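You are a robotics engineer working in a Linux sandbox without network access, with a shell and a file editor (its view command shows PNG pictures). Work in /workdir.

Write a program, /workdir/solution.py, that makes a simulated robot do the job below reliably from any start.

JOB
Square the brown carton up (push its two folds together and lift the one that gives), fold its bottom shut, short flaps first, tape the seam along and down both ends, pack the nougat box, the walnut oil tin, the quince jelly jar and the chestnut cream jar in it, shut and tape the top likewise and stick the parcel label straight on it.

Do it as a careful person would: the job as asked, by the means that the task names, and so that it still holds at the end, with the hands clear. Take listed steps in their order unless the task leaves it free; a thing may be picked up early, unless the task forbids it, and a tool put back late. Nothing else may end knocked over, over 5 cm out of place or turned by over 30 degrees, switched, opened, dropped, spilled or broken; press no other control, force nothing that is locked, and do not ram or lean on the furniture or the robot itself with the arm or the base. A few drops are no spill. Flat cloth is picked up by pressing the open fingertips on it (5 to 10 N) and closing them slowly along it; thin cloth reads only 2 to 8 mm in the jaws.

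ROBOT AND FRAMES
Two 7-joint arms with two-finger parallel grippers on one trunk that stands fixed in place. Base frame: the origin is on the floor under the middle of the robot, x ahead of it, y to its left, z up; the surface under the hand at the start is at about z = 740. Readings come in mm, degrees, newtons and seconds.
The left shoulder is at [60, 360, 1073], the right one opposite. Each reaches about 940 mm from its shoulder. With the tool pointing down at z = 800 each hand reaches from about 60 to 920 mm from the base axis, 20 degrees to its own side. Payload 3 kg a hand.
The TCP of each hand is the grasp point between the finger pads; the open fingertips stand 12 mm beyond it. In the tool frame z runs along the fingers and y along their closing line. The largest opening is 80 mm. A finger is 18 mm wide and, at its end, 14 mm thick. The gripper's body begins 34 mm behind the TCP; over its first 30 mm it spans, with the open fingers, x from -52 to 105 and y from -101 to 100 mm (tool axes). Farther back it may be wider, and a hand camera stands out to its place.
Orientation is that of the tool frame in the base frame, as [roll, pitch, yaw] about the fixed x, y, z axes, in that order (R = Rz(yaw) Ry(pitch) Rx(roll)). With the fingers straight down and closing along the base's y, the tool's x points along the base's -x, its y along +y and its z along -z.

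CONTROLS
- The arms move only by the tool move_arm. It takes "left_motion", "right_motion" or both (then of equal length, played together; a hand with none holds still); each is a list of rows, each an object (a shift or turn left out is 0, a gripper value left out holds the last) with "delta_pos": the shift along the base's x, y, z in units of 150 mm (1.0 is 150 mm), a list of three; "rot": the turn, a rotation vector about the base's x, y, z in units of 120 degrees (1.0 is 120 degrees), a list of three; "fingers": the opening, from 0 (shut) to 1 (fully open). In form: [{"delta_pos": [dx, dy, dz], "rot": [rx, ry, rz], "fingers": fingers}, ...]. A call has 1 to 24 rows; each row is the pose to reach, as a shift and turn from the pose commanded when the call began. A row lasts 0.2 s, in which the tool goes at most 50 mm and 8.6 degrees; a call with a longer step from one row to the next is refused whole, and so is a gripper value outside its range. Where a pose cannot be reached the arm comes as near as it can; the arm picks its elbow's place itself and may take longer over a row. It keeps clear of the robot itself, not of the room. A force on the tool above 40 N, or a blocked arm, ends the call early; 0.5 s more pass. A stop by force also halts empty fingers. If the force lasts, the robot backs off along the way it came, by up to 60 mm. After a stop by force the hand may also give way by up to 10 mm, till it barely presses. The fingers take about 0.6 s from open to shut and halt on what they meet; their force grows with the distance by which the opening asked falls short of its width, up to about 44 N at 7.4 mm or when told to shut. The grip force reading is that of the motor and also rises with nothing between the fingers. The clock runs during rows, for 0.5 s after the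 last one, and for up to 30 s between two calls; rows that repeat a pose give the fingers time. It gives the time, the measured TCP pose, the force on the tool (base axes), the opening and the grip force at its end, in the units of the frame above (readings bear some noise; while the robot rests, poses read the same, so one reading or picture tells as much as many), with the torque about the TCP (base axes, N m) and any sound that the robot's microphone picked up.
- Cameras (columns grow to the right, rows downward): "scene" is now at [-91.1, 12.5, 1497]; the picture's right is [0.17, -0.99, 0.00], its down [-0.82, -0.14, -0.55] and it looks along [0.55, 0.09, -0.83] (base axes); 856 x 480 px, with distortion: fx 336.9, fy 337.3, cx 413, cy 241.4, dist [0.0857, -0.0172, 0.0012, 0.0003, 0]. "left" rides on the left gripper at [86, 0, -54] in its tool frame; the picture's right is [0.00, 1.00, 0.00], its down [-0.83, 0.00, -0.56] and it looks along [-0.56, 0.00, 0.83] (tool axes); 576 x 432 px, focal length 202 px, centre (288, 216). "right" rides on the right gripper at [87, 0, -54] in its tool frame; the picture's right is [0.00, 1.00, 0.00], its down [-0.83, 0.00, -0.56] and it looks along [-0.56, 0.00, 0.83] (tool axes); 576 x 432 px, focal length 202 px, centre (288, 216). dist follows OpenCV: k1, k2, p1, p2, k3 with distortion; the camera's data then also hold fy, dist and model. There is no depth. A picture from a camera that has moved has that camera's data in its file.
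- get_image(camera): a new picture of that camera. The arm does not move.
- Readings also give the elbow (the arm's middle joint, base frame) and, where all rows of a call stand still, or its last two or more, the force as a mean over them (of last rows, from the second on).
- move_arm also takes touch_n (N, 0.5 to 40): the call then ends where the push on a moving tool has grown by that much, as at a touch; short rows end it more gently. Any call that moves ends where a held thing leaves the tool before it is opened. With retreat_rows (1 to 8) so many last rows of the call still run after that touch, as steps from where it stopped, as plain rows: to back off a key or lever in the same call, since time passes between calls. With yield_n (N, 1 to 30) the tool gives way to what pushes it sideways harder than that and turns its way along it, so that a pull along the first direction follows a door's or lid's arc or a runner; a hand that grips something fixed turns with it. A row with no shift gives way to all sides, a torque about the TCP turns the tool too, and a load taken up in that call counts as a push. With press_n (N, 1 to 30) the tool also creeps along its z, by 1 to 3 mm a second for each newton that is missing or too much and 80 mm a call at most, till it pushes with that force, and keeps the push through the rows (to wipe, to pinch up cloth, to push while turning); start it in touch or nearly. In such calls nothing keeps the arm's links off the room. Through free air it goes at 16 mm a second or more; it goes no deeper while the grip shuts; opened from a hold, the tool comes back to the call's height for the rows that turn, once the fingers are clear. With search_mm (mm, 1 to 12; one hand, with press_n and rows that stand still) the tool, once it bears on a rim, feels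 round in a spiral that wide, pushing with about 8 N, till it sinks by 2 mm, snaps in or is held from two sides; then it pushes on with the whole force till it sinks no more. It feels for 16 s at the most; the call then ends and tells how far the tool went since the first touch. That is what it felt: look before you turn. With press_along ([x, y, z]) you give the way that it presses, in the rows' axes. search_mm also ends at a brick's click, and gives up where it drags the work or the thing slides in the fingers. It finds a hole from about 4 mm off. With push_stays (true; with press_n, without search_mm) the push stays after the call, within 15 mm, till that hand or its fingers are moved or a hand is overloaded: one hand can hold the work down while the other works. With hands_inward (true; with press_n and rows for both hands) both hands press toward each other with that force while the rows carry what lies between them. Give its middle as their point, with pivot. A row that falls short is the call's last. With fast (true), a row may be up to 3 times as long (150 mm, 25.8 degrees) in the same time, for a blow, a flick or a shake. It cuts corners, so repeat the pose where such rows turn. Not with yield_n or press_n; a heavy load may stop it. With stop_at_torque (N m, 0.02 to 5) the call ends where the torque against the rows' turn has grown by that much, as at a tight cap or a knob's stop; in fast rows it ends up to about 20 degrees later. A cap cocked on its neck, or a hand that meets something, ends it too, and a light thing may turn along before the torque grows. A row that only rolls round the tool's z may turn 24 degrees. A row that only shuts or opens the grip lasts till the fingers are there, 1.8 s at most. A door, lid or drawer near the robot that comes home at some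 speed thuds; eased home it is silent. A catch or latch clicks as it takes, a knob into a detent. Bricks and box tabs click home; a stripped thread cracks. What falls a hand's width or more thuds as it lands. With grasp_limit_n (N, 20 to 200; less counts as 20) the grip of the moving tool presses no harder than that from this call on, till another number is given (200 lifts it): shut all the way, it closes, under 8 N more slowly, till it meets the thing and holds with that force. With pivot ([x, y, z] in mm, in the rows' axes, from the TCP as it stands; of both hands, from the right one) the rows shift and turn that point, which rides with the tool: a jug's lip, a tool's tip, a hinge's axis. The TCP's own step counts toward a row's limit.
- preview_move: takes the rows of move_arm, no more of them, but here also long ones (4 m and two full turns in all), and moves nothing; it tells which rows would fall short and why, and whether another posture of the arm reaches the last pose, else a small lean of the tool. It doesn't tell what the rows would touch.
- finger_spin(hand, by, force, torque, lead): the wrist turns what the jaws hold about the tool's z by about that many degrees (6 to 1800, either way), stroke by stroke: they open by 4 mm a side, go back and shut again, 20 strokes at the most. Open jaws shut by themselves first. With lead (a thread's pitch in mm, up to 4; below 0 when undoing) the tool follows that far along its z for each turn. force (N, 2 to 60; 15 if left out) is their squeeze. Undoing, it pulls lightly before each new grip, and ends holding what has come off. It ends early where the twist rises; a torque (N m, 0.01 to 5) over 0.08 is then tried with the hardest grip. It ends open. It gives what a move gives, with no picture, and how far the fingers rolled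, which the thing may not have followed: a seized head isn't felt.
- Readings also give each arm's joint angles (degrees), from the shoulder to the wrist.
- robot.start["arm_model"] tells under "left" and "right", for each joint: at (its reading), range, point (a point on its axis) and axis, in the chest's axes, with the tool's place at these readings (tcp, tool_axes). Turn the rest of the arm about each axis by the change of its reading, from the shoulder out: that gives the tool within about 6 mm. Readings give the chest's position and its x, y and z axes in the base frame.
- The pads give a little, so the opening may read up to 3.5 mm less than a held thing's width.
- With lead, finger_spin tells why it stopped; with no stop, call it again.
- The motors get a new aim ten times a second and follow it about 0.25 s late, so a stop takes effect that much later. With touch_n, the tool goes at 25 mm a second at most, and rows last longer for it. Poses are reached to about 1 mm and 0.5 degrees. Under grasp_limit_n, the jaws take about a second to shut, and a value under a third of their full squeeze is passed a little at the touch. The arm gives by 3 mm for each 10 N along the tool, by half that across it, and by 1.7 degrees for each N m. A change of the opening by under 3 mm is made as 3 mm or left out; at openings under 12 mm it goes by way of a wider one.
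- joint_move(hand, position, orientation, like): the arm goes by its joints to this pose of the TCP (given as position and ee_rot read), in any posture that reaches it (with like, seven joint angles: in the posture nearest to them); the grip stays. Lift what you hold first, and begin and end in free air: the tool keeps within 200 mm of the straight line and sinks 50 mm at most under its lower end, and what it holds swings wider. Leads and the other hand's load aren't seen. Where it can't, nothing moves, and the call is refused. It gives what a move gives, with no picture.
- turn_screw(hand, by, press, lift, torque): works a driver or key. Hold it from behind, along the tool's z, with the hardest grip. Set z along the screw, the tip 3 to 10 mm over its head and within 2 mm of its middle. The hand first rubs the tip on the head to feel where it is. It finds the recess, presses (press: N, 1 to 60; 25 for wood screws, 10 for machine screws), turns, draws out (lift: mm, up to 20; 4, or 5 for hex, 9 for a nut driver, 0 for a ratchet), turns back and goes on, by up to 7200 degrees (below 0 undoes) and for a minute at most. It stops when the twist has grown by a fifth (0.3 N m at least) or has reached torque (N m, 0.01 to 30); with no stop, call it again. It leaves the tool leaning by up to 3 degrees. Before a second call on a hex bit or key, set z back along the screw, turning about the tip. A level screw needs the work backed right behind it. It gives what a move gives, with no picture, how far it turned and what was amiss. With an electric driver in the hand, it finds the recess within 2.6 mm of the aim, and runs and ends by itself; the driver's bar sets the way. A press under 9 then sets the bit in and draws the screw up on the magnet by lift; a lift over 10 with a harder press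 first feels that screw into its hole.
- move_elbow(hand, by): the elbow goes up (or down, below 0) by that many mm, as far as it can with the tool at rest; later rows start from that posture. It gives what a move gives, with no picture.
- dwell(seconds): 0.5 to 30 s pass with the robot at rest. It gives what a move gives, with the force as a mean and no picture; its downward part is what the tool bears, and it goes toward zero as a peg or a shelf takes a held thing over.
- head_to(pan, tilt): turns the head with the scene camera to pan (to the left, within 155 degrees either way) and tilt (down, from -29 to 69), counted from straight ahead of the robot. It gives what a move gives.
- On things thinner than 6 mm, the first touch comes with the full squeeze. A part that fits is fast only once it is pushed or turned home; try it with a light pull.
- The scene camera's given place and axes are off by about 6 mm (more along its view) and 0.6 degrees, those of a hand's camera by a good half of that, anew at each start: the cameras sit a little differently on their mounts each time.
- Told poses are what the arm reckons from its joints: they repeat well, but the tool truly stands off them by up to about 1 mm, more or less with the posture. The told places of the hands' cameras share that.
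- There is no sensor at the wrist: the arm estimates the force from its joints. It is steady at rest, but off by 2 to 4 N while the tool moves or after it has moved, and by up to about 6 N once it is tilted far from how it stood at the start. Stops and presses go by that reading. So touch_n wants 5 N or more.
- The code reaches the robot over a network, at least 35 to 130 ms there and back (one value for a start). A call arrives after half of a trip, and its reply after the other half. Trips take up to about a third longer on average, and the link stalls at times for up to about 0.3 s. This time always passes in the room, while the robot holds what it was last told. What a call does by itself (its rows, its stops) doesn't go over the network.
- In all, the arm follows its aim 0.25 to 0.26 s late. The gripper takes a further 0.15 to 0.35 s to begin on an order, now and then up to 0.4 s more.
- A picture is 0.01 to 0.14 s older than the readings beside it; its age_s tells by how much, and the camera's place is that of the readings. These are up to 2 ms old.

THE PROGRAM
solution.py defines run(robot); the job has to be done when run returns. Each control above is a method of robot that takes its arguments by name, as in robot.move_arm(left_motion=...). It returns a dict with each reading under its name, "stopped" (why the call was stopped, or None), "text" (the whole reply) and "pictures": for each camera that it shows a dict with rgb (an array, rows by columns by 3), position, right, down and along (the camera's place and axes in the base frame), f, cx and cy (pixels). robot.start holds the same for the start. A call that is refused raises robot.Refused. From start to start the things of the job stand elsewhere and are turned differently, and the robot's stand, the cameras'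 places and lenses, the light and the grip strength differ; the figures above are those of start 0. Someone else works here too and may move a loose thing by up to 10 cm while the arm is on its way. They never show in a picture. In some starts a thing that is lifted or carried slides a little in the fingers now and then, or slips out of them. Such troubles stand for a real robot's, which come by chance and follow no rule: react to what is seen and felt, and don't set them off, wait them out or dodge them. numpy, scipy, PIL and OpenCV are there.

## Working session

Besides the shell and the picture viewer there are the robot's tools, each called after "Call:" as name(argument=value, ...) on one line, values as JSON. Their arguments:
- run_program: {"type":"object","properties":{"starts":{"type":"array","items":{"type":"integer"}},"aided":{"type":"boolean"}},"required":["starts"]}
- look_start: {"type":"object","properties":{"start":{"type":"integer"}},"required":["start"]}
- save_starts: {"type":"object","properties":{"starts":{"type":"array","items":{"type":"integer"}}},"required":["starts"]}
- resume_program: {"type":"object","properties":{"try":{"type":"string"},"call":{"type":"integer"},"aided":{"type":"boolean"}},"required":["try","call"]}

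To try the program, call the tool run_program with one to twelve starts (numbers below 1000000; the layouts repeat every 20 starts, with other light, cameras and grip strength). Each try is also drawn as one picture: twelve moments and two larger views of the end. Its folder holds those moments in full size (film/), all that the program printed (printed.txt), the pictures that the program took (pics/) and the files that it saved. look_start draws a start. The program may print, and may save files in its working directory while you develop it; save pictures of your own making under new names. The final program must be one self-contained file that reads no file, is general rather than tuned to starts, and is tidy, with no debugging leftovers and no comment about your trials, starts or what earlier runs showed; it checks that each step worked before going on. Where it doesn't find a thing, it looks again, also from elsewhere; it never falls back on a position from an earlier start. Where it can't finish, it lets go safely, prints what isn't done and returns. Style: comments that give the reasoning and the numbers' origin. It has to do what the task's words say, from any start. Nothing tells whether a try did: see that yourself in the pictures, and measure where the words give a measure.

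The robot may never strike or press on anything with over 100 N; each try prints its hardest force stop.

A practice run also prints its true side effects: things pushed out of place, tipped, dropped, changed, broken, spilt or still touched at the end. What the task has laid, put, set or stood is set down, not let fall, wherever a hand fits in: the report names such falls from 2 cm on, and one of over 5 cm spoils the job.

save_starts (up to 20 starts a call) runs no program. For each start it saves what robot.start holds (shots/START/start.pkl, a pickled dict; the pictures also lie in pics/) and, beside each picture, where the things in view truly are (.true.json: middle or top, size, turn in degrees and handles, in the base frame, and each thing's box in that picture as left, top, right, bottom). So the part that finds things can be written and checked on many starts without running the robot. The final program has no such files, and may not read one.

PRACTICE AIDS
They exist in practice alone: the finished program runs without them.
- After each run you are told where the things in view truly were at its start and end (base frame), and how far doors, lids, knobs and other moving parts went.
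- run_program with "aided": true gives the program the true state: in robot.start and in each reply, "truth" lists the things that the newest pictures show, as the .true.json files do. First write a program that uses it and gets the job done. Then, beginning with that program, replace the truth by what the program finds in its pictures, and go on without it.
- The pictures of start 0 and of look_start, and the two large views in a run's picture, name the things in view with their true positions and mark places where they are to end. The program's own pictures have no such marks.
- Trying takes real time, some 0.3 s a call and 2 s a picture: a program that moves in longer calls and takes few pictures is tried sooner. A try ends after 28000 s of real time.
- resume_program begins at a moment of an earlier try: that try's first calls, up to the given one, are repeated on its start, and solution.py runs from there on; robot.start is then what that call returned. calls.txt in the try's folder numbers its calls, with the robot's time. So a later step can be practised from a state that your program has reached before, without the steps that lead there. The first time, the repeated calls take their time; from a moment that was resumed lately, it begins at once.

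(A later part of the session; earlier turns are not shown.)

```bash
cd /workdir && wc -l src/*.py dev/dry.py && cat src/a_motion.py
```

```text
   470 src/a_motion.py
   219 src/b_sight.py
   312 src/c_things.py
  1029 src/d_job.py
    13 src/e_run.py
   113 dev/dry.py
  2156 total
"""Makes up a carton, packs it, tapes it shut and labels it.

The flat carton is dragged to a free place, squared up and stood on its top flaps. Its bottom, now uppermost, is
folded and taped; it is turned over, packed, folded and taped again, and labelled. After each action the cameras
look at the carton anew, and the next action is chosen from what they see, so a failed one is simply repeated.
Lengths are in mm and angles in degrees, in the robot's base frame unless said otherwise.
"""
from collections import namedtuple
from contextlib import contextmanager, suppress
from itertools import chain, islice, product

import cv2
import numpy as np
from scipy.spatial.transform import Rotation

X, Y, Z = np.eye(3)
HANDS = ('left', 'right')
TABLE = 740.0                    # height of the table top
CLEAR = 1130.0                   # a hand travels at this height: over the open carton (995) and the leaflet (1005)


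class Trouble(Exception):
    """A step did not go as planned."""


class Cramped(Trouble):
    """A step was not begun, for want of room or reach."""


# ---------------------------------------------------------------------------------------------------- geometry
# A pose is a pair (position in mm, rotation matrix) in the base frame.

def vec(*values):
    return np.array(values, float)


def unit(v):
    return np.asarray(v, float) / np.linalg.norm(v)


def turn(axis, degrees):
    return Rotation.from_rotvec(unit(axis) * np.radians(degrees)).as_matrix()


def sind(degrees):
    return np.sin(np.radians(degrees))


def cosd(degrees):
    return np.cos(np.radians(degrees))


def frame(z, x):
    """The rotation with this z axis whose x axis is as near to x as can be."""
    z = unit(z)
    x = unit(x - z * (x @ z))
    return np.column_stack([x, np.cross(z, x), z])


def leaning(camera, towards=X, degrees=0):
    """Fingers down with the camera on the given side, then the wrist tipped towards a direction."""
    return turn(np.cross(Z, towards), degrees) @ frame(-Z, camera)


def place(point, R, spot=(0, 0, 12)):
    """The pose that puts a spot of the hand (tool axes; by default the fingertips' end) on a point."""
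    return point - R @ vec(*spot), R


def compose(outer, inner):
    return outer[0] + outer[1] @ inner[0], outer[1] @ inner[1]


def inverse(pose):
    return -pose[1].T @ pose[0], pose[1].T


def shifted(pose, by):
    return pose[0] + by, pose[1]


def at_height(pose, z):
    return vec(*pose[0][:2], z), pose[1]


def between(a, b, share):
    twist = Rotation.from_matrix(b[1] @ a[1].T).as_rotvec()
    return a[0] + share * (b[0] - a[0]), Rotation.from_rotvec(share * twist).as_matrix() @ a[1]


def subdivide(starts, ways, step, swing):
    """Cuts the hands' ways (equally long lists of poses) into rows of at most step mm and swing degrees."""
    rows, last = {hand: [] for hand in ways}, dict(starts)
    for poses in zip(*ways.values()):
        count = 1
        for hand, pose in zip(ways, poses):
            angle = np.degrees(Rotation.from_matrix(pose[1] @ last[hand][1].T).magnitude())
            count = max(count, np.linalg.norm(pose[0] - last[hand][0]) / step, angle / swing)
        count = int(np.ceil(count))
        for hand, pose in zip(ways, poses):
            rows[hand] += [between(last[hand], pose, k / count) for k in range(1, count + 1)]
            last[hand] = pose
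    return rows


def heading(degrees):
    return vec(cosd(degrees), sind(degrees), 0)


def bearing(v):
    return np.degrees(np.arctan2(v[1], v[0]))


def wrap(degrees, period=360):
    return (degrees + period / 2) % period - period / 2


def distance(a, b):
    return np.linalg.norm(a - b)


def level(point, z=TABLE):
    return vec(point[0], point[1], z)


class Block:
    """A box, given by its middle, its axes (columns) and its size along them."""

    def __init__(self, centre, size, axes=np.eye(3)):
        self.centre, self.axes, self.half = vec(*centre), axes, vec(*size) / 2
        self.foot, self.yaw, self.stance = None, 0, 0

    def put(self, foot, yaw, stance=0):
        """This box, given in a thing's own axes, with that thing standing on the table."""
        block = Block(turn(Z, yaw) @ self.centre + level(foot), 2 * self.half, turn(Z, yaw) @ self.axes)
        block.foot, block.yaw, block.stance = level(foot), yaw, stance
        return block

    def distance(self, points):
        over = np.abs((points - self.centre) @ self.axes) - self.half
        return np.linalg.norm(np.maximum(over, 0), axis=-1) + np.minimum(over.max(-1), 0)

    def points(self, spacing=np.inf):
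        """A grid of points that fills the box; by default its corners."""
        steps = [np.linspace(-h, h, int(2 * h / spacing) + 2) for h in self.half]
        return np.stack(np.meshgrid(*steps, indexing='ij'), -1).reshape(-1, 3) @ self.axes.T + self.centre


def hand_points(opening, spacing=12):
    """The hand's shape in tool axes: fingers, body, the block at its back, the camera and its stalk."""
    parts = [((0, side * (opening / 2 + 7), -11), (18, 14, 46)) for side in (-1, 1)]
    parts += [((0, 0, -70), (40, 202, 72)), ((-36, 0, -63), (32, 60, 36)), ((88, 0, -63), (34, 44, 26)),
              ((45, 0, -75), (50, 20, 20))]
    return np.vstack([Block(centre, size).points(spacing) for centre, size in parts])


def tip(R, opening=0, towards=-Z):
    """The spot at the fingers' end (18 by 14 mm each) that sticks out most in a direction."""
    d = R.T @ towards
    return vec(9, 14 + opening / 2, 0) * np.sign(d) * (np.abs(d) > 0.05) + Z * 12


# ------------------------------------------------------------------------------------------------------ motion

class Arm:
    """Kinematics of one arm, for many postures at once."""

    # Balls along the links, as (joint whose point starts the link, joint that ends it, radius); 7 is the TCP.
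    LINKS = ((0, 2, 70), (3, 4, 62), (4, 6, 55), (6, 7, 45))

    def __init__(self, start, hand, things):
        model, chest = start['arm_model'][hand], vec(*start['chest position'])
        self.at, self.limits = np.radians(model['at']), np.radians(model['range'])
        self.points, self.tcp = np.array(model['point']) + chest, np.array(model['tcp']) + chest
        self.axes = np.array([unit(axis) for axis in model['axis']])
        self.tool, self.things = np.array(model['tool_axes']).T, things
        self.crosses = [np.cross(np.eye(3), axis) for axis in self.axes]
        self.refused = []                                   # postures from which the robot would not go on

    def forward(self, q):
        """Joint points followed by the TCP, joint axes and tool rotation for each posture."""
        R, t = np.tile(np.eye(3), (len(q), 1, 1)), np.zeros((len(q), 3))
        points, axes = [], []
        for point, axis, K, angle in zip(self.points, self.axes, self.crosses, (q - self.at).T[..., None, None]):
            points.append(R @ point + t)
            axes.append(R @ axis)
            R = R @ (np.eye(3) + np.sin(angle) * K + (1 - np.cos(angle)) * (K @ K))
            t = points[-1] - R @ point
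        return np.stack(points + [R @ self.tcp + t], 1), np.stack(axes, 1), R @ self.tool

    @staticmethod
    def jacobian(points, axes):
        """Each joint's effect on the tool, with 300 mm counted as one radian."""
        return np.concatenate([np.cross(axes, points[:, 7:] - points[:, :7]) / 300, axes], 2)

    def solve(self, q, pose, rounds):
        """Least joint motion to a pose, which is how the arm itself follows rows. Gives the miss in mm too."""
        for _ in range(rounds + 1):
            points, axes, tool = self.forward(q)
            twist = Rotation.from_matrix(pose[1] @ tool.transpose(0, 2, 1)).as_rotvec()
            error = np.c_[(pose[0] - points[:, 7]) / 300, twist]
            J = self.jacobian(points, axes)
            step = (J @ np.linalg.solve(J.transpose(0, 2, 1) @ J + 1e-4 * np.eye(6), error[..., None]))[..., 0]
            step *= np.minimum(1, 0.4 / (np.abs(step).max(1, keepdims=True) + 1e-9))
            q = np.clip(q + step, *self.limits.T)
        return q, 300 * np.linalg.norm(error, axis=1)

    def balls(self, q):
        """Centres and radii of balls that cover the links and the hand's body."""
        points, _, tool = self.forward(q)
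        centres = [points[:, a] + s * (points[:, b] - points[:, a]) * (0.65 if b == 7 else 1)
                   for a, b, _ in self.LINKS for s in (0, 0.25, 0.5, 0.75, 1)]
        centres += [points[:, 7] + tool @ vec(0, y, -65) for y in (-70, -35, 35, 70)]
        return np.stack(centres, 1), np.r_[np.repeat([r for _, _, r in self.LINKS], 5), [34] * 4]

    def obstacle(self, q):
        """The arm in these postures, as the other arm's obstacle."""
        centres, radii = self.balls(q)
        return [(balls, radii) for balls in centres]

    def ease(self, q, other):
        """How comfortable postures are: in degrees from the nearest joint limit, and in room (3 mm count as one)."""
        margin = np.degrees(np.minimum(q - self.limits[:, 0], self.limits[:, 1] - q))
        lean, roll, elbow = np.degrees(q[:, 1:4].T)         # the elbow stays on top; at 27 degrees it is stretched
        margin[:, 1:4] = np.minimum(margin[:, 1:4] + (0, 0, 3), np.c_[lean + 80, 115 - np.abs(roll), (elbow - 33) / 2])
        margin = np.column_stack([margin] + [np.degrees(np.abs(q - bad).max(1)) - 8 for bad in self.refused])
        agility = np.linalg.svd(self.jacobian(*self.forward(q)[:2]), compute_uv=False)[:, -1]      # 0 where singular
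        centres, radii = self.balls(q)
        base = self.points[0]
        column = np.linalg.norm(centres[:, 8:] - np.minimum(base, base + Z * (centres[:, 8:, 2:] - base[2])), axis=2)
        room = [(column - radii[8:] - 75).min(1),                       # the arm's own base
                (centres[:, :9, 2] - radii[:9]).min(1) - 900,           # elbow and forearm stay high
                (centres[:, 9:16, 2] - radii[9:16]).min(1) - TABLE - 20]
        room += [(thing.distance(centres[:, :14]) - radii[:14]).min(1) for thing in self.things.values()]
        if other is not None:                               # hand against hand is settled by each step's design
            gaps = np.linalg.norm(centres[:, :, None] - other[0], axis=3) - radii[:, None] - other[1]
            room += [gaps[:, :16].min((1, 2)), gaps[:, :, :16].min((1, 2))]
        return np.minimum(margin.min(1), 120 * agility - 4), np.min(room, 0) / 3

    def follow(self, q, rows, others):
        """The least ease (in joints, in room) of each start posture along the rows, and the postures on the way."""
        joints, room, trail = np.full(len(q), np.inf), np.full(len(q), np.inf), []
        for pose, other in zip(rows, others):
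            before = q
            q, miss = self.solve(q, pose, 2)
            jump = np.degrees(np.abs(q - before).max(1))    # large near a singular posture
            margin, gap = self.ease(q, other)
            joints, room = np.minimum.reduce([joints, margin, 40 - 20 * miss, 55 - jump]), np.minimum(room, gap)
            trail.append(q)
        return joints, room, np.stack(trail, 1)

    def postures(self, pose, now):
        """Many different postures that reach a pose."""
        seeds = np.random.default_rng(0).uniform(*self.limits.T, (200, 7))
        seeds[:, :3] *= (0.6, 0.7, 0.7)                     # the arm stays turned to the front, elbow on top
        q, miss = self.solve(np.vstack([now, seeds]), pose, 25)
        q = q[(miss < 0.5) & (np.abs(q[:, 2]) < 1.9)]
        return q[np.unique(np.round(q / 0.2), axis=0, return_index=True)[1]]

    def within(self, pose, reach=740):
        """The pose, drawn in so that the wrist (207 mm behind the TCP) is no farther than that from the shoulder."""
        out = pose[0] - 207 * pose[1][:, 2] - self.points[0]
        excess = np.linalg.norm(out[:2]) - np.sqrt(reach ** 2 - out[2] ** 2)
        return shifted(pose, -unit(level(out, 0)) * max(0, excess))

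    def hover(self, pose):
        """The pose at travelling height over a pose."""
        return self.within(at_height(pose, max(CLEAR, pose[0][2])))


class Rig:
    """Both arms, moved by absolute poses."""

    def __init__(self, robot):
        self.robot, self.reply = robot, robot.start
        self.things = {}                                    # name: Block, for all that stands on the table
        self.arms = {hand: Arm(robot.start, hand, self.things) for hand in HANDS}
        self.aim = {hand: self.pose(hand) for hand in HANDS}          # rows count from the commanded pose

    def pose(self, hand):
        angles = self.reply[hand + '_ee_rot']
        return vec(*self.reply[hand + '_position']), Rotation.from_euler('xyz', angles, degrees=True).as_matrix()

    def force(self, hand):
        return vec(*self.reply[hand + '_ft_force'])

    def width(self, hand):
        return self.reply[hand + '_gripper_width']

    def squeeze(self, hand):
        return self.reply[hand + '_grasp_force']

    def joints(self, hand):
        return np.radians([self.reply[hand + '_joint angles']])

    def call(self, control, **arguments):
        """Calls a control that moves; gives the reason why it ended early, if it did."""
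        try:
            self.reply = getattr(self.robot, control)(**arguments)
        except self.robot.Refused as why:
            note('  refused', str(why)[:150])
            raise Cramped(str(why)) from why
        lines = self.reply['text'].split('\n')
        return self.reply['stopped'] or next((line for line in lines if 'out of reach' in line), None)

    def move(self, step=45, swing=8, wary=False, **ways):
        """Moves one or both hands through poses (left=, right=: a pose or a list) at step mm per 0.2 s.

        A wary move ends at a touch of 15 N, which is well above the force reading's error.
        """
        rows = subdivide(self.aim, {hand: way if isinstance(way, list) else [way] for hand, way in ways.items()},
                         step, swing)
        for first in range(0, len(next(iter(rows.values()))), 24):
            stop = self.call('move_arm', **({'touch_n': 15} if wary else {}), **{hand + '_motion': [
                {'delta_pos': list((p - self.aim[hand][0]) / 150),
                 'rot': list(Rotation.from_matrix(R @ self.aim[hand][1].T).as_rotvec(degrees=True) / 120)}
                for p, R in poses[first:first + 24]] for hand, poses in rows.items()})
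            for hand, poses in rows.items():
                self.aim[hand] = self.pose(hand) if stop else poses[first:first + 24][-1]
                if stop and f'{hand} hand out of reach' in stop:
                    self.arms[hand].refused.append(self.joints(hand))
            if stop:
                raise Trouble(stop)

    def slide(self, hand, by, step=45):
        self.move(step, **{hand: shifted(self.aim[hand], by)})

    def grip(self, hand, opening, newtons=200):
        self.call('move_arm', grasp_limit_n=newtons, **{hand + '_motion': [{'fingers': opening / 80}]})
        return self.width(hand)

    def feel(self, hand, direction, newtons, farthest, stride=1.5):
        """Creeps on until the push has grown by so much; gives the way gone, or None if nothing was met.

        The force reading is only steady at rest, so the hand stops after each stride.
        """
        self.slide(hand, direction * stride)
        rest = self.force(hand)
        for gone in np.arange(2 * stride, farthest + 0.1, stride):
            self.slide(hand, direction * stride)
            if (rest - self.force(hand)) @ direction >= newtons:
                return gone
        return None

    def room(self, way, shape, but=None, also=()):
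        """The least distance between a shape (points in tool axes) on a way and the things on the table."""
        points = np.vstack([shape @ R.T + p for p, R in subdivide({0: way[0]}, {0: way}, 20, 10)[0]])
        blocks = [thing for name, thing in self.things.items() if name != but] + list(also)
        return min((block.distance(points).min() for block in blocks), default=np.inf)

    def rise(self, *hands):
        """Up to the travelling height: straight up at first, then away from joint limits and the other arm."""
        def ease(way):
            joints, _, trail = arm.follow(self.joints(hand), way, [None] * len(way))
            return min(6, joints[0], 6 + arm.ease(trail[:, -1], self.standing_by(hand, 1)[0])[1][0])

        for hand in hands:
            arm, low = self.arms[hand], self.aim[hand]
            if low[0][2] < CLEAR - 5:
                free, R = arm.within(at_height(low, max(low[0][2], 940)), 790), low[1]
                turns = [R, frame(-Z, R[:, 0] + 1e-3 * X)] + [turn(Z, angle) @ R for angle in (25, -25, 60, -60)]
                ends = [arm.hover((low[0] + aside, end))
                        for aside in (0, X * 100, Y * 200 * np.sign(arm.points[0, 1])) for end in turns]
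                self.move(**{hand: max((subdivide(self.aim, {hand: [free, end]}, 45, 8)[hand] for end in ends), key=ease)})

    def plan(self, hand, rows, others, loaded=False):
        """Ways to begin these rows, best first, as (ease, rows that lead there or None, postures on the way)."""
        arm, now = self.arms[hand], self.joints(hand)
        q = arm.postures(rows[0], now)
        leads = [None] * len(q)
        up = arm.hover(self.aim[hand])
        middle = between(up, rows[0], 0.5)
        for via in (middle, (middle[0], turn(Z, 180) @ middle[1])):       # the wrist may turn either way round
            lead = subdivide(self.aim, {hand: [up, via, rows[0]]}, 60, 12)[hand]
            joints, room, trail = arm.follow(now, lead, [others[0]] * len(lead))
            if min(joints[0], room[0]) > 0:
                q, leads = np.vstack([q, trail[:, -1]]), leads + [[via, rows[0]]]
        if not len(q):
            return []
        joints, room, trail = arm.follow(q, rows, others)
        ease = np.minimum(joints, room)
        awkward = np.abs(q[:, 2]) + np.abs(q[:, 4]) / 2      # the elbow or wrist is turned out to the side
        by_rows = np.array([lead is not None for lead in leads])          # gentler on a load than a joint move
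        score = (np.minimum(joints, 20) + np.minimum(room, 12) - 4 * awkward - np.abs(q - now).sum(1) / 2
                 + by_rows * (12 if loaded else 1))
        return [(ease[k], leads[k], trail[k]) for k in np.argsort(-score) if ease[k] > 0]

    def rows_for(self, ways):
        """The ways from the travelling height on, cut into rows for planning."""
        ways = {hand: [self.arms[hand].hover(way[0])] + way for hand, way in ways.items()}
        return subdivide({hand: way[0] for hand, way in ways.items()}, ways, 60, 12)

    def standing_by(self, hand, count):
        """The other arm as it stands, as an obstacle for so many rows."""
        partner = HANDS[hand == 'left']
        return self.arms[partner].obstacle(self.joints(partner)) * count

    def choices(self, rows, loaded=False):
        """Each hand's plans for its rows, best first. Of two, the right arm chooses one that suits the left too."""
        hand = max(rows)
        plans = self.plan(hand, rows[hand], self.standing_by(hand, len(rows[hand])), loaded)
        if len(rows) == 1 or not plans:
            return {hand: plans}
        pairs = []
        for plan in plans[:8]:
            left = self.plan('left', rows['left'], self.arms['right'].obstacle(plan[2]))
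            pairs.append((min(plan[0], left[0][0] if left else 0), [plan], left))
            if pairs[-1][0] > 5:
                break
        _, right, left = max(pairs, key=lambda pair: pair[0])
        return {'right': right + plans, 'left': left}

    def ease(self, **ways):
        """How well the hands can follow these ways; 0 if they can't."""
        return min(plans[0][0] if plans else 0 for plans in self.choices(self.rows_for(ways)).values())

    def prepare(self, fingers=None, loaded=False, but=None, **ways):
        """Brings the hands over the start of their ways, in postures from which the whole ways can be followed.

        They must keep clear of all things but the one named.
        """
        self.rise(*ways)
        rows = self.rows_for(ways)
        choices = self.choices(rows, loaded)
        for hand, plans in choices.items():
            note('  plan', hand, *[(round(e), lead is not None, np.degrees(t[0]).round()) for e, lead, t in plans[:1]])
            if not plans:
                raise Cramped(f'the {hand} arm has no posture for this step')
            if self.room(rows[hand], hand_points(self.width(hand) if fingers is None else fingers), but) < 0:
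                raise Cramped(f'something is in the way of the {hand} hand')
        for hand, plans in choices.items():
            self.bring(hand, rows[hand][0], plans, loaded)
            if fingers is not None and abs(self.width(hand) - fingers) > 1:
                self.grip(hand, fingers)

    def bring(self, hand, pose, plans, loaded):
        """Takes a hand to a pose by the first of these plans that the robot accepts."""
        for _, lead, trail in plans[:4] + [plan for plan in plans if plan[1]]:
            if lead:
                return self.move(step=25 if loaded else 45, **{hand: lead})
            if self.swing_to(hand, pose, trail[0]):
                return None
        arm = self.arms[hand]                               # from the posture of rest the joints find their way
        self.swing_to(hand, PARKED[hand], arm.solve(arm.at[None], PARKED[hand], 25)[0][0])
        if not any(self.swing_to(hand, pose, trail[0]) for _, _, trail in plans[:6]):
            raise Trouble(f'the {hand} arm finds no way to this step')

    def swing_to(self, hand, pose, q):
        """By the joints to a posture; False if the robot knows no way there."""
        angles = Rotation.from_matrix(pose[1]).as_euler('xyz', degrees=True)
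        try:
            stop = self.call('joint_move', hand=hand, position=list(pose[0]), orientation=list(angles),
                             like=list(np.degrees(q)))
        except Cramped:
            return False
        self.aim[hand] = self.pose(hand) if stop else pose
        if stop:
            raise Trouble(stop)
        return True

    def park(self, *hands):
        """Out of the way of the other arm and of the head's view."""
        self.rise(*hands)
        for hand in hands:
            if np.linalg.norm(self.aim[hand][0] - PARKED[hand][0]) > 5:
                self.prepare(**{hand: [PARKED[hand]]})


PARKED = {'left': (vec(390, 560, CLEAR), leaning(-X)), 'right': (vec(390, -620, CLEAR), leaning(-X))}
```

```bash
cd /workdir && cat dev/dry.py; cat dev/dd; cat dev/final; cat dev/rs
```

```text
"""kinematics-only stand-in for the robot: dry.py starts..."""
import sys,pickle,os,inspect,time
os.makedirs('/tmp/dry/%d'%os.getpid(),exist_ok=True); os.chdir('/tmp/dry/%d'%os.getpid())
exec(open('/workdir/solution.py').read())
LAY=pickle.load(open('/workdir/dev/layouts.pkl','rb')); OUT=[]; S={}
def caller():
    return next((f.function for f in inspect.stack(0) if (f.function in Job.__dict__ or f.function=='bend') and f.function not in('take','best','carry','gun_mishaps')),'?')
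def note(*a):
    if a[0]=='  plan':
        if len(a)<3 or a[2][0]<3: OUT.append('%s:%s %s'%(caller()+str(next(f.lineno for f in inspect.stack(0) if f.function==caller())),a[1][0],a[2][0] if len(a)>2 else 'NONE'))
    elif a[0]=='  stroke' and os.environ.get('WHY'): OUT.append(str(a[1:]))
    elif a[0]=='  best' and a[2]<5: OUT.append('%s:best%d=%d'%(caller(),a[1],a[2]))
    elif a[0]=='  best' and caller() in('stick_label','tape','lay_strip'): OUT.append('%s %d:%d'%(caller()[:4],a[1],a[2]))
    elif a[0] in('  option','station','tape at','  aside','  slide','TROUBLE','GAVE UP','TROUBLE gun') or 'Trace' in str(a[0]) or 'Error' in str(a[0]): OUT.append(' '.join(str(x[:2].round()) if isinstance(x,np.ndarray) else str(x) for x in a[:3]))
print=lambda *a:None
def meet(s):
    S=[]
    for h in HANDS:
        P,ax,tool=(x[0] for x in s.arm[h].forward(s.q[h]))
        S.append(([(P[4]+ax[4]*8+ax[5]*6,122),(P[6]-tool[:,2]*16,69)],[(P[7]+tool@vec(23,k*132,-33),-11) for k in(-1,1)]+[(P[7]+tool@vec(90,0,-38),8)]))
    (W1,H1),(W2,H2)=S
    return min(distance(a[0],b[0])-a[1]-b[1] for A,B in((W1,W2),(W1,H2),(H1,W2)) for a in A for b in B)
class Dry:
    class Refused(Exception): pass
    def __init__(s,n):
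        s.start=pickle.load(open(f'/workdir/shots/{n}/start.pkl','rb'))
        s.arm={h:Arm(s.start,h,{}) for h in HANDS}; s.q={h:np.radians([s.start[h+'_joint angles']]) for h in HANDS}
        s.cmd={h:(np.array(s.start[h+'_position']),Rotation.from_euler('xyz',s.start[h+'_ee_rot'],degrees=True).as_matrix()) for h in HANDS}
        s.w={h:80 for h in HANDS}; s.hits={}; s.log=[]; s.swings=0
    def rep(s,text=''):
        r=dict(s.start,text=text,stopped=None)
        for h in HANDS:
            r[h+'_position']=list(s.cmd[h][0]); r[h+'_ee_rot']=list(Rotation.from_matrix(s.cmd[h][1]).as_euler('xyz',degrees=True)); r[h+'_joint angles']=list(np.degrees(s.q[h][0])); r[h+'_gripper_width']=s.w[h]; r[h+'_grasp_force']=20
        return r
    def move_arm(s,**kw):
        t=''
        first=dict(s.cmd)
        for i in range(24):
            for h,row in [(h,kw[h+'_motion'][i]) for h in HANDS if i<len(kw.get(h+'_motion',[]))]:
                p0,R0=first[h]
                s.cmd[h]=(p0+150*np.array(row.get('delta_pos',[0,0,0])),Rotation.from_rotvec(120*np.array(row.get('rot',[0,0,0.])),degrees=True).as_matrix()@R0)
                s.q[h],miss=s.arm[h].solve(s.q[h],s.cmd[h],4)
                if miss[0]>2: t='%s out of reach in %s %s'%(h,[(f.function,f.lineno) for f in inspect.stack(0)[3:6]],np.degrees(s.q[h][0]).round())
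                if os.environ.get('TRACE') and caller() in os.environ['TRACE'].split(','): s.log.append('%s %s %s %s %.0f'%(caller(),h[0],s.cmd[h][0].round(),np.degrees(s.q[h][0]).round(),miss[0]))
                if miss[0]>2 and s.log: sys.stdout.write('\n'.join(s.log[-int(os.environ.get('N',60))::3])+'\n'); os._exit(sys.stdout.flush() or 0)
                g=round(meet(s)); k=caller() if g<25 else 0
                if 0: s.hits['ARMS '+k]=min(s.hits.get('ARMS '+k,99),g)
                if 'fingers' in row:
                    s.w[h]=80*row['fingers'] or 22*any(f.function=='take' for f in inspect.stack(0))
                if s.cmd[h][0][2]<1100:
                    P=hand_points(s.w[h])@s.cmd[h][1].T+s.cmd[h][0]
                    if os.environ.get('EXT') and 'job' in S and S['job'].station is not None:
                        Q=(P-S['job'].station)[P[:,2]<825]
                        if len(Q): E=S.setdefault('ext',{}).setdefault(caller(),[999,-999,999,-999]); E[:]=min(E[0],Q[:,0].min()),max(E[1],Q[:,0].max()),min(E[2],Q[:,1].min()),max(E[3],Q[:,1].max())
                    for n,b in S['things'].items():
                        d=b.distance(P).min()
                        if d<2 and not(caller() in('stow','move_good','carry_gun','set_gun_down','lay_strip','stick_label') and b.distance(s.cmd[h][0][None])[0]<80):
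                            k=caller()+'/'+n[:4]; s.hits[k]=min(s.hits.get(k,9),round(d))
        return s.rep(t)
    def joint_move(s,hand,position,orientation,like):
        if s.w[hand]==22: OUT.append('loaded swing in '+caller())
        s.cmd[hand]=(np.array(position),Rotation.from_euler('xyz',orientation,degrees=True).as_matrix()); s.q[hand]=np.radians([like]); return s.rep()
    def __getattr__(s,k): return lambda **kw:s.rep()
def survey(e):
    L=S['L']; e.table=Block((0,0,0),(720,1400,2000)).put(L['table'],0); S['things']=e.things
    L.setdefault(LEAFLET,(L['table']+X*140,-90))
    for n in KINDS: e.things[n]=KINDS[n].body.put(*L[n])
    e.things['oddments']=Block((250,-535,60),(110,170,120)).put(L['table'],0); e.rig.park(*HANDS); return Carton(*L['flat'],lying=True,skew=2)
def carton(e,*g):
    e.overview(g[0].foot); return g[0]
Eyes.survey=survey; Eyes.carton=carton; Eyes.view=lambda e,n:namedtuple("V","name")(n); Eyes.spot=lambda *a,**k:True; Eyes.find=lambda e,n,v:e.things[n]; Eyes.gun_in_hand=lambda e,g:np.zeros(3)
Eyes.taped=lambda e,views,*a:S['tape'][-1] if views is e.views else len(views)>0 or OUT.append('no glance at tab')
def wrapm(name,after):
    f=getattr(Job,name)
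    def g(job,*a): r=f(job,*a); after(job,*a); return r
    g.__name__=name; setattr(Job,name,g)
wrapm('lay_strip',lambda j,c:S['tape'].update({1:1}))
wrapm('shift',lambda j,c,f,y:y<-180 and j.expected[0].yaw>c.yaw and S['tape'].update({1:S['tape'][-1],-1:S['tape'][1]}))
wrapm('tape',lambda j:S['tape'].update({1:0,-1:0}))
wrapm('stick_label',lambda j,c:S.update(label=1))
def _cg(j,stands):
    f=compose(j.rig.last_low,inverse(j.pick)); g=j.things[GUN]; p,R=compose(f,(g.foot,turn(Z,g.yaw))); j.things[GUN]=KINDS[GUN].body.put(p,bearing(R[:,0])); OUT.append('gun %s %.0f'%(p[:2].round(),j.things[GUN].yaw))
wrapm('carry_gun',_cg); wrapm('set_gun_down',lambda j,p:setattr(j.rig,'last_low',p))
def why(rig,hand,rows,others):
    arm=rig.arms[hand]; q=arm.postures(rows[0],rig.joints(hand))
    if not len(q): return 'unreachable start %s'%rows[0][0]
    j,r,trail=arm.follow(q,rows,others); ease=np.minimum(j,r); k=ease.argmax(); T=trail[k]; prev=np.vstack([q[k],T[:-1]])
    terms={}
    for i,(p,o) in enumerate(zip(rows,others)):
        x=T[i:i+1]; m=np.degrees(np.minimum(x-arm.limits[:,0],arm.limits[:,1]-x))[0]; m[3]=min(m[3]+8,(np.degrees(x[0,3])-33)/2)
        e0=arm.ease(x,None)[1][0]; e1=arm.ease(x,o)[1][0]
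        t={'j%d'%(m.argmin()+1):m.min(),'miss':40-20*arm.solve(prev[i:i+1],p,2)[1][0],'jump':55-np.degrees(np.abs(x-prev[i]).max())}
        if e0<m.min()-.01: t['room']=e0
        if e1<min(e0,m.min())-.01: t['other']=e1
        n=min(t,key=t.get); terms[i]=(t[n],n)
    i=next(i for i in terms if terms[i][0]<=max(0,min(v[0] for v in terms.values()))+.01)
    return '%s %.0f row %d/%d at %s q %s'%(terms[i][1],ease[k],i,len(rows),rows[i][0].round(),np.degrees(T[i]).round())
_prep=Rig.prepare
def prep(rig,fingers=None,loaded=False,but=None,**ways):
    if os.environ.get('WHY'):
        rig.rise(*ways); rows=rig.rows_for(ways); C=rig.choices(rows,loaded)
        for h,p in C.items():
            if not p or p[0][0]<3: len([o for o in OUT if 'WHY' in o])<3 and OUT.append('\n   WHY %s %s %s\n'%(caller(),h,why(rig,h,rows[h],rig.arms['right'].obstacle(C['right'][0][2]) if h=='left' and len(C)>1 else rig.standing_by(h,len(rows[h])))))
    return _prep(rig,fingers,loaded,but,**ways)
Rig.prepare=prep
def feel(rig,hand,d,n,far): rig.slide(hand,d*far*.7); return far*.7
Rig.feel=feel
search=lambda *a:(np.zeros(3),0,S['label'] or a[3]==10)
save_job=lambda j,k:S.update(job=j); tr=gun_truth=good_truth=label_truth=lambda *a:None
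for n in map(int,sys.argv[1:]):
    S.update(L=LAY[n],tape={1:0,-1:0},label=0,things={}); OUT.clear(); d=Dry(n); t=time.time(); run(d)
    sys.stdout.write('%d (%.0fs): %s | HITS %s\n'%(n,time.time()-t,'; '.join(dict.fromkeys(OUT)),d.hits)); sys.stdout.flush()
    if os.environ.get('EXT'): sys.stdout.write(str({k:np.round(v) for k,v in S['ext'].items()})+'\n')
#!/bin/bash
cd /workdir; dev/rs; export OMP_NUM_THREADS=1; a=(); b=(); i=0; for s in "$@"; do if ((i++%2)); then b+=($s); else a+=($s); fi; done
(python3 dev/dry.py ${a[@]} > /tmp/d1 2>&1 & python3 dev/dry.py ${b[@]} > /tmp/d2 2>&1; wait); cat /tmp/d1 /tmp/d2 | grep -v "^  " | sed "s, table;,;,; s,  *, ,g; s, | HITS {},,; s,\. , ,g" | cut -c1-420
#!/usr/bin/env python3
# builds the clean solution.py
import glob,re,os
os.chdir('/workdir')
s=''.join(open(f).read() for f in sorted(glob.glob('src/[a-e]_*.py')))
s=re.sub(r'(?m)^ *(note|tr|gun_truth|good_truth|label_truth|gun_note)\(.*\n','',s)
open('solution.py','w').write(s); compile(s,'solution.py','exec')
print(len(s.split('\n')),'lines; long:',[i+1 for i,l in enumerate(s.split('\n')) if len(l)>120])
#!/usr/bin/env python3
# rs [TRYDIR STEP] [until=K] : builds the development solution.py, optionally resuming from a checkpoint
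import sys,glob,pickle,base64,os
os.chdir('/workdir')
s=''.join(open(f).read() for f in sorted(glob.glob('src/[a-d]_*.py'))+['dev/aid.py'])
a=[x for x in sys.argv[1:] if '=' not in x]
for x in sys.argv[1:]:
    if '=' in x: s+='\n%s=%s\n'%(x.split("=")[0].upper(),x.split("=",1)[1])
if a:
    d=sorted(glob.glob('runs/%s*'%a[0]))[0]; raw=open(f'{d}/ck_{a[1]}.pkl','rb').read()
    s+='\nRESUME=%r\n'%base64.b64encode(raw); print(os.path.basename(d),'call',pickle.loads(raw)['n'])
open('solution.py','w').write(s); compile(s,'solution.py','exec')
```

```bash
cd /workdir && cat src/b_sight.py
```

```text
# ------------------------------------------------------------------------------------------------------- sight
# A thing is found by its outline: its shape is a list of convex parts (arrays of corners), its colour a box in
# (log red/green, log blue/green, log green), counted from the table's colour so that light and cast drop out.
# The last number says how far from the box a colour still counts in part.

ANY = (-9, 9)
COLOURS = {
    'table': [((-0.08, 0.06), (-0.08, 0.1), (-0.45, 0.3), 0.2)],
    'card': [((0.25, 0.45), (-0.65, -0.3), ANY, 0.36), ((0.4, 0.62), (-1.4, -0.6), ANY, 0.36)],     # bare or taped
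    'tape': [((0.4, 0.85), (-1.4, -0.55), ANY, 0.3)],
    'red': [((0.9, 2.5), (-0.6, 0.2), ANY, 0.7)],
    'red lid': [((0.9, 2.5), (-0.6, 0.2), (-1.1, 9), 0.7), ((0.3, 0.9), (-0.12, 0.2), (-0.3, 9), 0.2)],  # or glare
    'yellow': [((0.12, 0.32), (-1.1, -0.55), (-0.1, 9), 0.4)],
    'green': [((-0.9, -0.18), (-1.3, -0.35), ANY, 0.35)],
    'paper': [((0.0, 0.2), (-0.25, 0.0), (0.4, 9), 0.35)],
    'dark': [((-0.15, 0.12), (-0.15, 0.25), (-9, -0.65), 0.4)],
}


def turned_away(pixels):
    """A part with four corners is a single face: it shows only from the side on which they run anticlockwise."""
    return len(pixels) == 4 and cv2.contourArea(np.float32(pixels), oriented=True) > 0


class View:
    """A picture, freed of distortion, with its camera."""

    def __init__(self, name, picture, told, error):
        self.name, self.told, self.error = name, told, error
        self.focal, self.centre = vec(picture['f'], picture.get('fy', picture['f'])), vec(picture['cx'], picture['cy'])
        rgb = np.asarray(picture['rgb'], np.float32)
        if 'dist' in picture:
            lens = np.array([[self.focal[0], 0, self.centre[0]], [0, self.focal[1], self.centre[1]], [0, 0, 1]])
            rgb = cv2.undistort(rgb, lens, vec(*picture['dist']))
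        self.clear = (rgb.max(2) > 0).astype(np.float32)
        logs = np.log(cv2.GaussianBlur(rgb, (0, 0), 0.7) + 4)
        self.tones = np.dstack([logs[..., 0] - logs[..., 1], logs[..., 2] - logs[..., 1], logs[..., 1]])
        self.rgb, self.masks = rgb, {}

    def camera(self, error=None):
        """The camera's place and axes, corrected by a shift (mm) and a turn (degrees) in its own axes."""
        error, (position, axes) = self.error if error is None else error, self.told
        return position + axes @ error[:3], axes @ Rotation.from_rotvec(error[3:], degrees=True).as_matrix()

    def project(self, points, error=None):
        position, axes = self.camera(error)
        seen = (points - position) @ axes
        return seen[..., :2] / np.maximum(seen[..., 2:], 10) * self.focal + self.centre - 0.5

    def hide(self, parts):
        """Marks what lies behind these parts of the robot as unknown."""
        position, axes = self.camera()
        for part in parts:
            if ((part - position) @ axes[:, 2]).min() > 20:
                cv2.fillConvexPoly(self.clear, cv2.convexHull(np.int32(self.project(part))), 0)

    def sample(self, image, pixels):
        return cv2.remap(image, pixels.astype(np.float32), None, cv2.INTER_LINEAR)

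    def table_tone(self):
        """The table is the coolest colour in the stretch that it covers wherever it stands."""
        pixels = self.project(Plan(vec(700, -100, TABLE), (200, 550), 10).points)
        tones = self.sample(self.tones, pixels)[self.sample(self.clear, pixels) > 0.99]
        tones = tones[tones[:, 2] > np.median(tones[:, 2]) - 0.4]
        warmth = tones[:, 0] - tones[:, 1]
        return np.median(tones[warmth < np.percentile(warmth, 40)], 0)

    def mask(self, colour):
        """How well each pixel fits a colour, from 0 to 1."""
        if colour not in self.masks:
            fits = []
            for *box, soft in COLOURS[colour]:
                low, high = np.float32(box).T
                off = np.linalg.norm(self.tones - np.clip(self.tones, low, high), axis=2)
                fits.append(np.clip(1 - off / soft, 0, 1))
            self.masks[colour] = np.max(fits, 0)
        return self.masks[colour]

    def edges(self, colour, pixels, parts, reach):
        """Where the picture has a colour's edge near the outline of projected parts.

        Gives the outline's points as mixes of the parts' corners, their outward normals, and how many pixels
        out the edge lies (nan where there is none).
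        """
        firsts = np.cumsum([0] + [len(part) for part in parts])
        filled, mixes, normals = np.zeros(self.clear.shape, np.uint8), [], []
        for first, last in zip(firsts, firsts[1:]):
            if turned_away(pixels[first:last]):
                continue
            hull = first + cv2.convexHull(np.float32(pixels[first:last]), returnPoints=False)[:, 0]
            cv2.fillConvexPoly(filled, np.int32(np.round(pixels[hull] * 8)), 1, shift=3)
            for a, b in zip(hull, np.roll(hull, -1)):
                side = pixels[b] - pixels[a]
                count = min(int(np.linalg.norm(side) / 3 + 0.7), 60)
                for share in (np.arange(count) + 0.5) / max(count, 1):
                    mixes.append(np.zeros(len(pixels)))
                    mixes[-1][[a, b]] = 1 - share, share
                    normals.append(unit([side[1], -side[0]]))
        mixes, normals = np.reshape(mixes, (-1, len(pixels))), np.reshape(normals, (-1, 2))
        steps = np.arange(-reach - 2, reach + 2.1, 0.5)
        lines = (mixes @ pixels)[:, None] + normals[:, None] * steps[:, None]
        if not len(lines):
            return mixes, normals, np.zeros(0)
        outer = self.sample(filled, lines)[:, (steps >= 1.5) & (steps <= 3)].max(1) == 0
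        use = outer & (self.sample(self.clear, lines).min(1) > 0.99)
        profiles = self.sample(self.mask(colour), lines)[use]
        drop = profiles[:, :-8] - profiles[:, 8:]           # over 2 pixels to either side
        slope = np.maximum(profiles[:, 3:-5] - profiles[:, 5:-3], 0)
        best = np.argmax((drop + slope) * (1 - 0.4 * np.abs(steps[4:-4]) / reach), 1)
        weights = slope ** 2 * (np.abs(np.arange(drop.shape[1]) - best[:, None]) <= 4)
        offsets = weights @ steps[4:-4] / (weights.sum(1) + 1e-9)
        return mixes[use], normals[use], np.where(drop[np.arange(len(best)), best] > 0.35, offsets, np.nan)

    def agreement(self, colour, parts):
        """How many more pixels of this colour than of others the parts cover; doubtful ones count against."""
        filled = np.zeros(self.clear.shape, np.uint8)
        for part in parts:
            cv2.fillConvexPoly(filled, cv2.convexHull(np.int32(np.round(self.project(part) * 8))), 1, shift=3)
        return ((2 * self.mask(colour) - 1.2) * self.clear)[filled > 0].sum()


class Plan:
    """A level grid round a point, on which pictures are laid out as seen from above."""

    def __init__(self, centre, reach, cell):
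        xs, ys = (np.arange(-(r // cell), r // cell + 1) * cell for r in reach)
        self.points = centre + np.stack(np.meshgrid(xs, ys, [0], indexing='ij'), -1)[:, :, 0]
        self.centre, self.cell = centre, cell

    def of(self, view, colour):
        """Where a camera sees that colour, and where it can tell at all."""
        pixels = view.project(self.points)
        clear = view.sample(view.clear, pixels)
        return view.sample(view.mask(colour), pixels) * clear, clear

    def shadow(self, view, parts):
        """The cells that parts cover as a camera sees them."""
        eye, cells = view.camera()[0], np.zeros(self.points.shape[:2], np.uint8)
        for part in parts:
            flat = eye + (part - eye) * ((self.centre[2] - eye[2]) / np.minimum(part[:, 2:] - eye[2], -20))
            corners = (flat - self.points[0, 0])[:, 1::-1] / self.cell
            if not turned_away(corners):
                cv2.fillConvexPoly(cells, cv2.convexHull(np.int32(np.round(corners * 8))), 1, shift=3)
        return cells


def put(parts, foot, yaw):
    """Parts given in a thing's own axes, with that thing standing at a place."""
    return [part @ turn(Z, yaw).T + level(foot) for part in parts]


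def box(xs, ys, zs):
    return np.stack(np.meshgrid(xs, ys, zs, indexing='ij'), -1).reshape(-1, 3).astype(float)


def drum(x, y, radius, zs):
    return np.array([vec(x, y, z) + radius * heading(a) for z in zs for a in range(0, 360, 15)])


def search(views, shape, around, reach, yaws, allowed=None):
    """The place and yaw near a point at which a shape ({colour: parts}) fits best, and how well (up to 1).

    The shape's outline is slid over the plan view: inside it the colour counts for, just outside against.
    """
    corners = np.vstack([part for parts in shape.values() for part in parts])
    size = np.linalg.norm(corners[:, :2], axis=1).max()
    cell, height = np.clip(size / 30, 2, 5), corners[:, 2].mean()
    span = cell * ((size + np.ptp(corners[:, 2]) + 25) // cell)
    reach = cell * (np.broadcast_to(reach, 2) // cell)
    small, large, spots = (Plan(level(around, TABLE + height), r, cell) for r in
                           ((span + 0.1,) * 2, reach + span + 0.1, reach + 0.1))
    plans = {(view, colour): large.of(view, colour) for view in views for colour in shape}
    veto = 0 if allowed is None else 9 * ~allowed(spots.points)
    best = (-np.inf, None, None)
    for yaw in yaws:
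        score = seen = 0
        for (view, colour), (plan, clear) in plans.items():
            inside = small.shadow(view, put(shape[colour], around, yaw))
            rim = cv2.dilate(inside, np.ones((9, 9), np.uint8)) - inside
            weights = np.float32(inside / max(inside.sum(), 1) - rim / max(rim.sum(), 1))
            score += cv2.matchTemplate(plan, weights, cv2.TM_CCORR)
            seen += cv2.matchTemplate(clear, np.abs(weights), cv2.TM_CCORR)
        score = score / np.maximum(seen / 2, len(shape)) - veto
        if score.max() > best[0]:
            best = score.max(), level(spots.points[np.unravel_index(score.argmax(), score.shape)]), yaw
    return best[1], best[2], best[0]


def adjust(views, shape_of, start, doubt, errors_of=None, reaches=(8, 5, 3, 3)):
    """Draws a shape's outline onto the edges in the pictures by adjusting the numbers that it depends on.

    doubt says how far each number may be off. Gives the numbers and the share of the outline that was found.
    """
    def pixels_of(numbers):
        shape = shape_of(numbers)
        return shape, {(view, colour): view.project(np.vstack(parts), errors_of and errors_of(numbers, view))
                       for view in views for colour, parts in shape.items()}

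    start, doubt = vec(*start), vec(*doubt)
    numbers, found = start.copy(), 0
    for reach in reaches:
        shape, pixels = pixels_of(numbers)
        nudged = [pixels_of(numbers + nudge)[1] for nudge in np.diag(doubt * 0.01)]
        slopes, offsets = [], []
        for key, corners in pixels.items():
            mixes, normals, offset = key[0].edges(key[1], corners, shape[key[1]], reach)
            slopes.append(np.array([((mixes @ (n[key] - corners)) * normals).sum(1) * 100 for n in nudged]).T)
            offsets.append(offset)
        slopes, offsets = np.vstack(slopes), np.concatenate(offsets)
        seen, change = ~np.isnan(offsets), np.zeros(len(start))
        slopes, offsets, drift = slopes[seen], offsets[seen], (numbers - start) / doubt
        for scale in reach * vec(1, 0.5, 0.3, 0.2, 0.2):    # stray edges count less and less
            weighted = slopes.T / (1 + ((offsets - slopes @ change) / scale) ** 2) ** 2
            change = np.linalg.solve(weighted @ slopes + np.eye(len(start)), weighted @ offsets - drift)
        numbers += change * doubt
        found = np.sum(np.abs(offsets - slopes @ change) < 1.2) / max(len(seen), 12)
    return numbers, found
```

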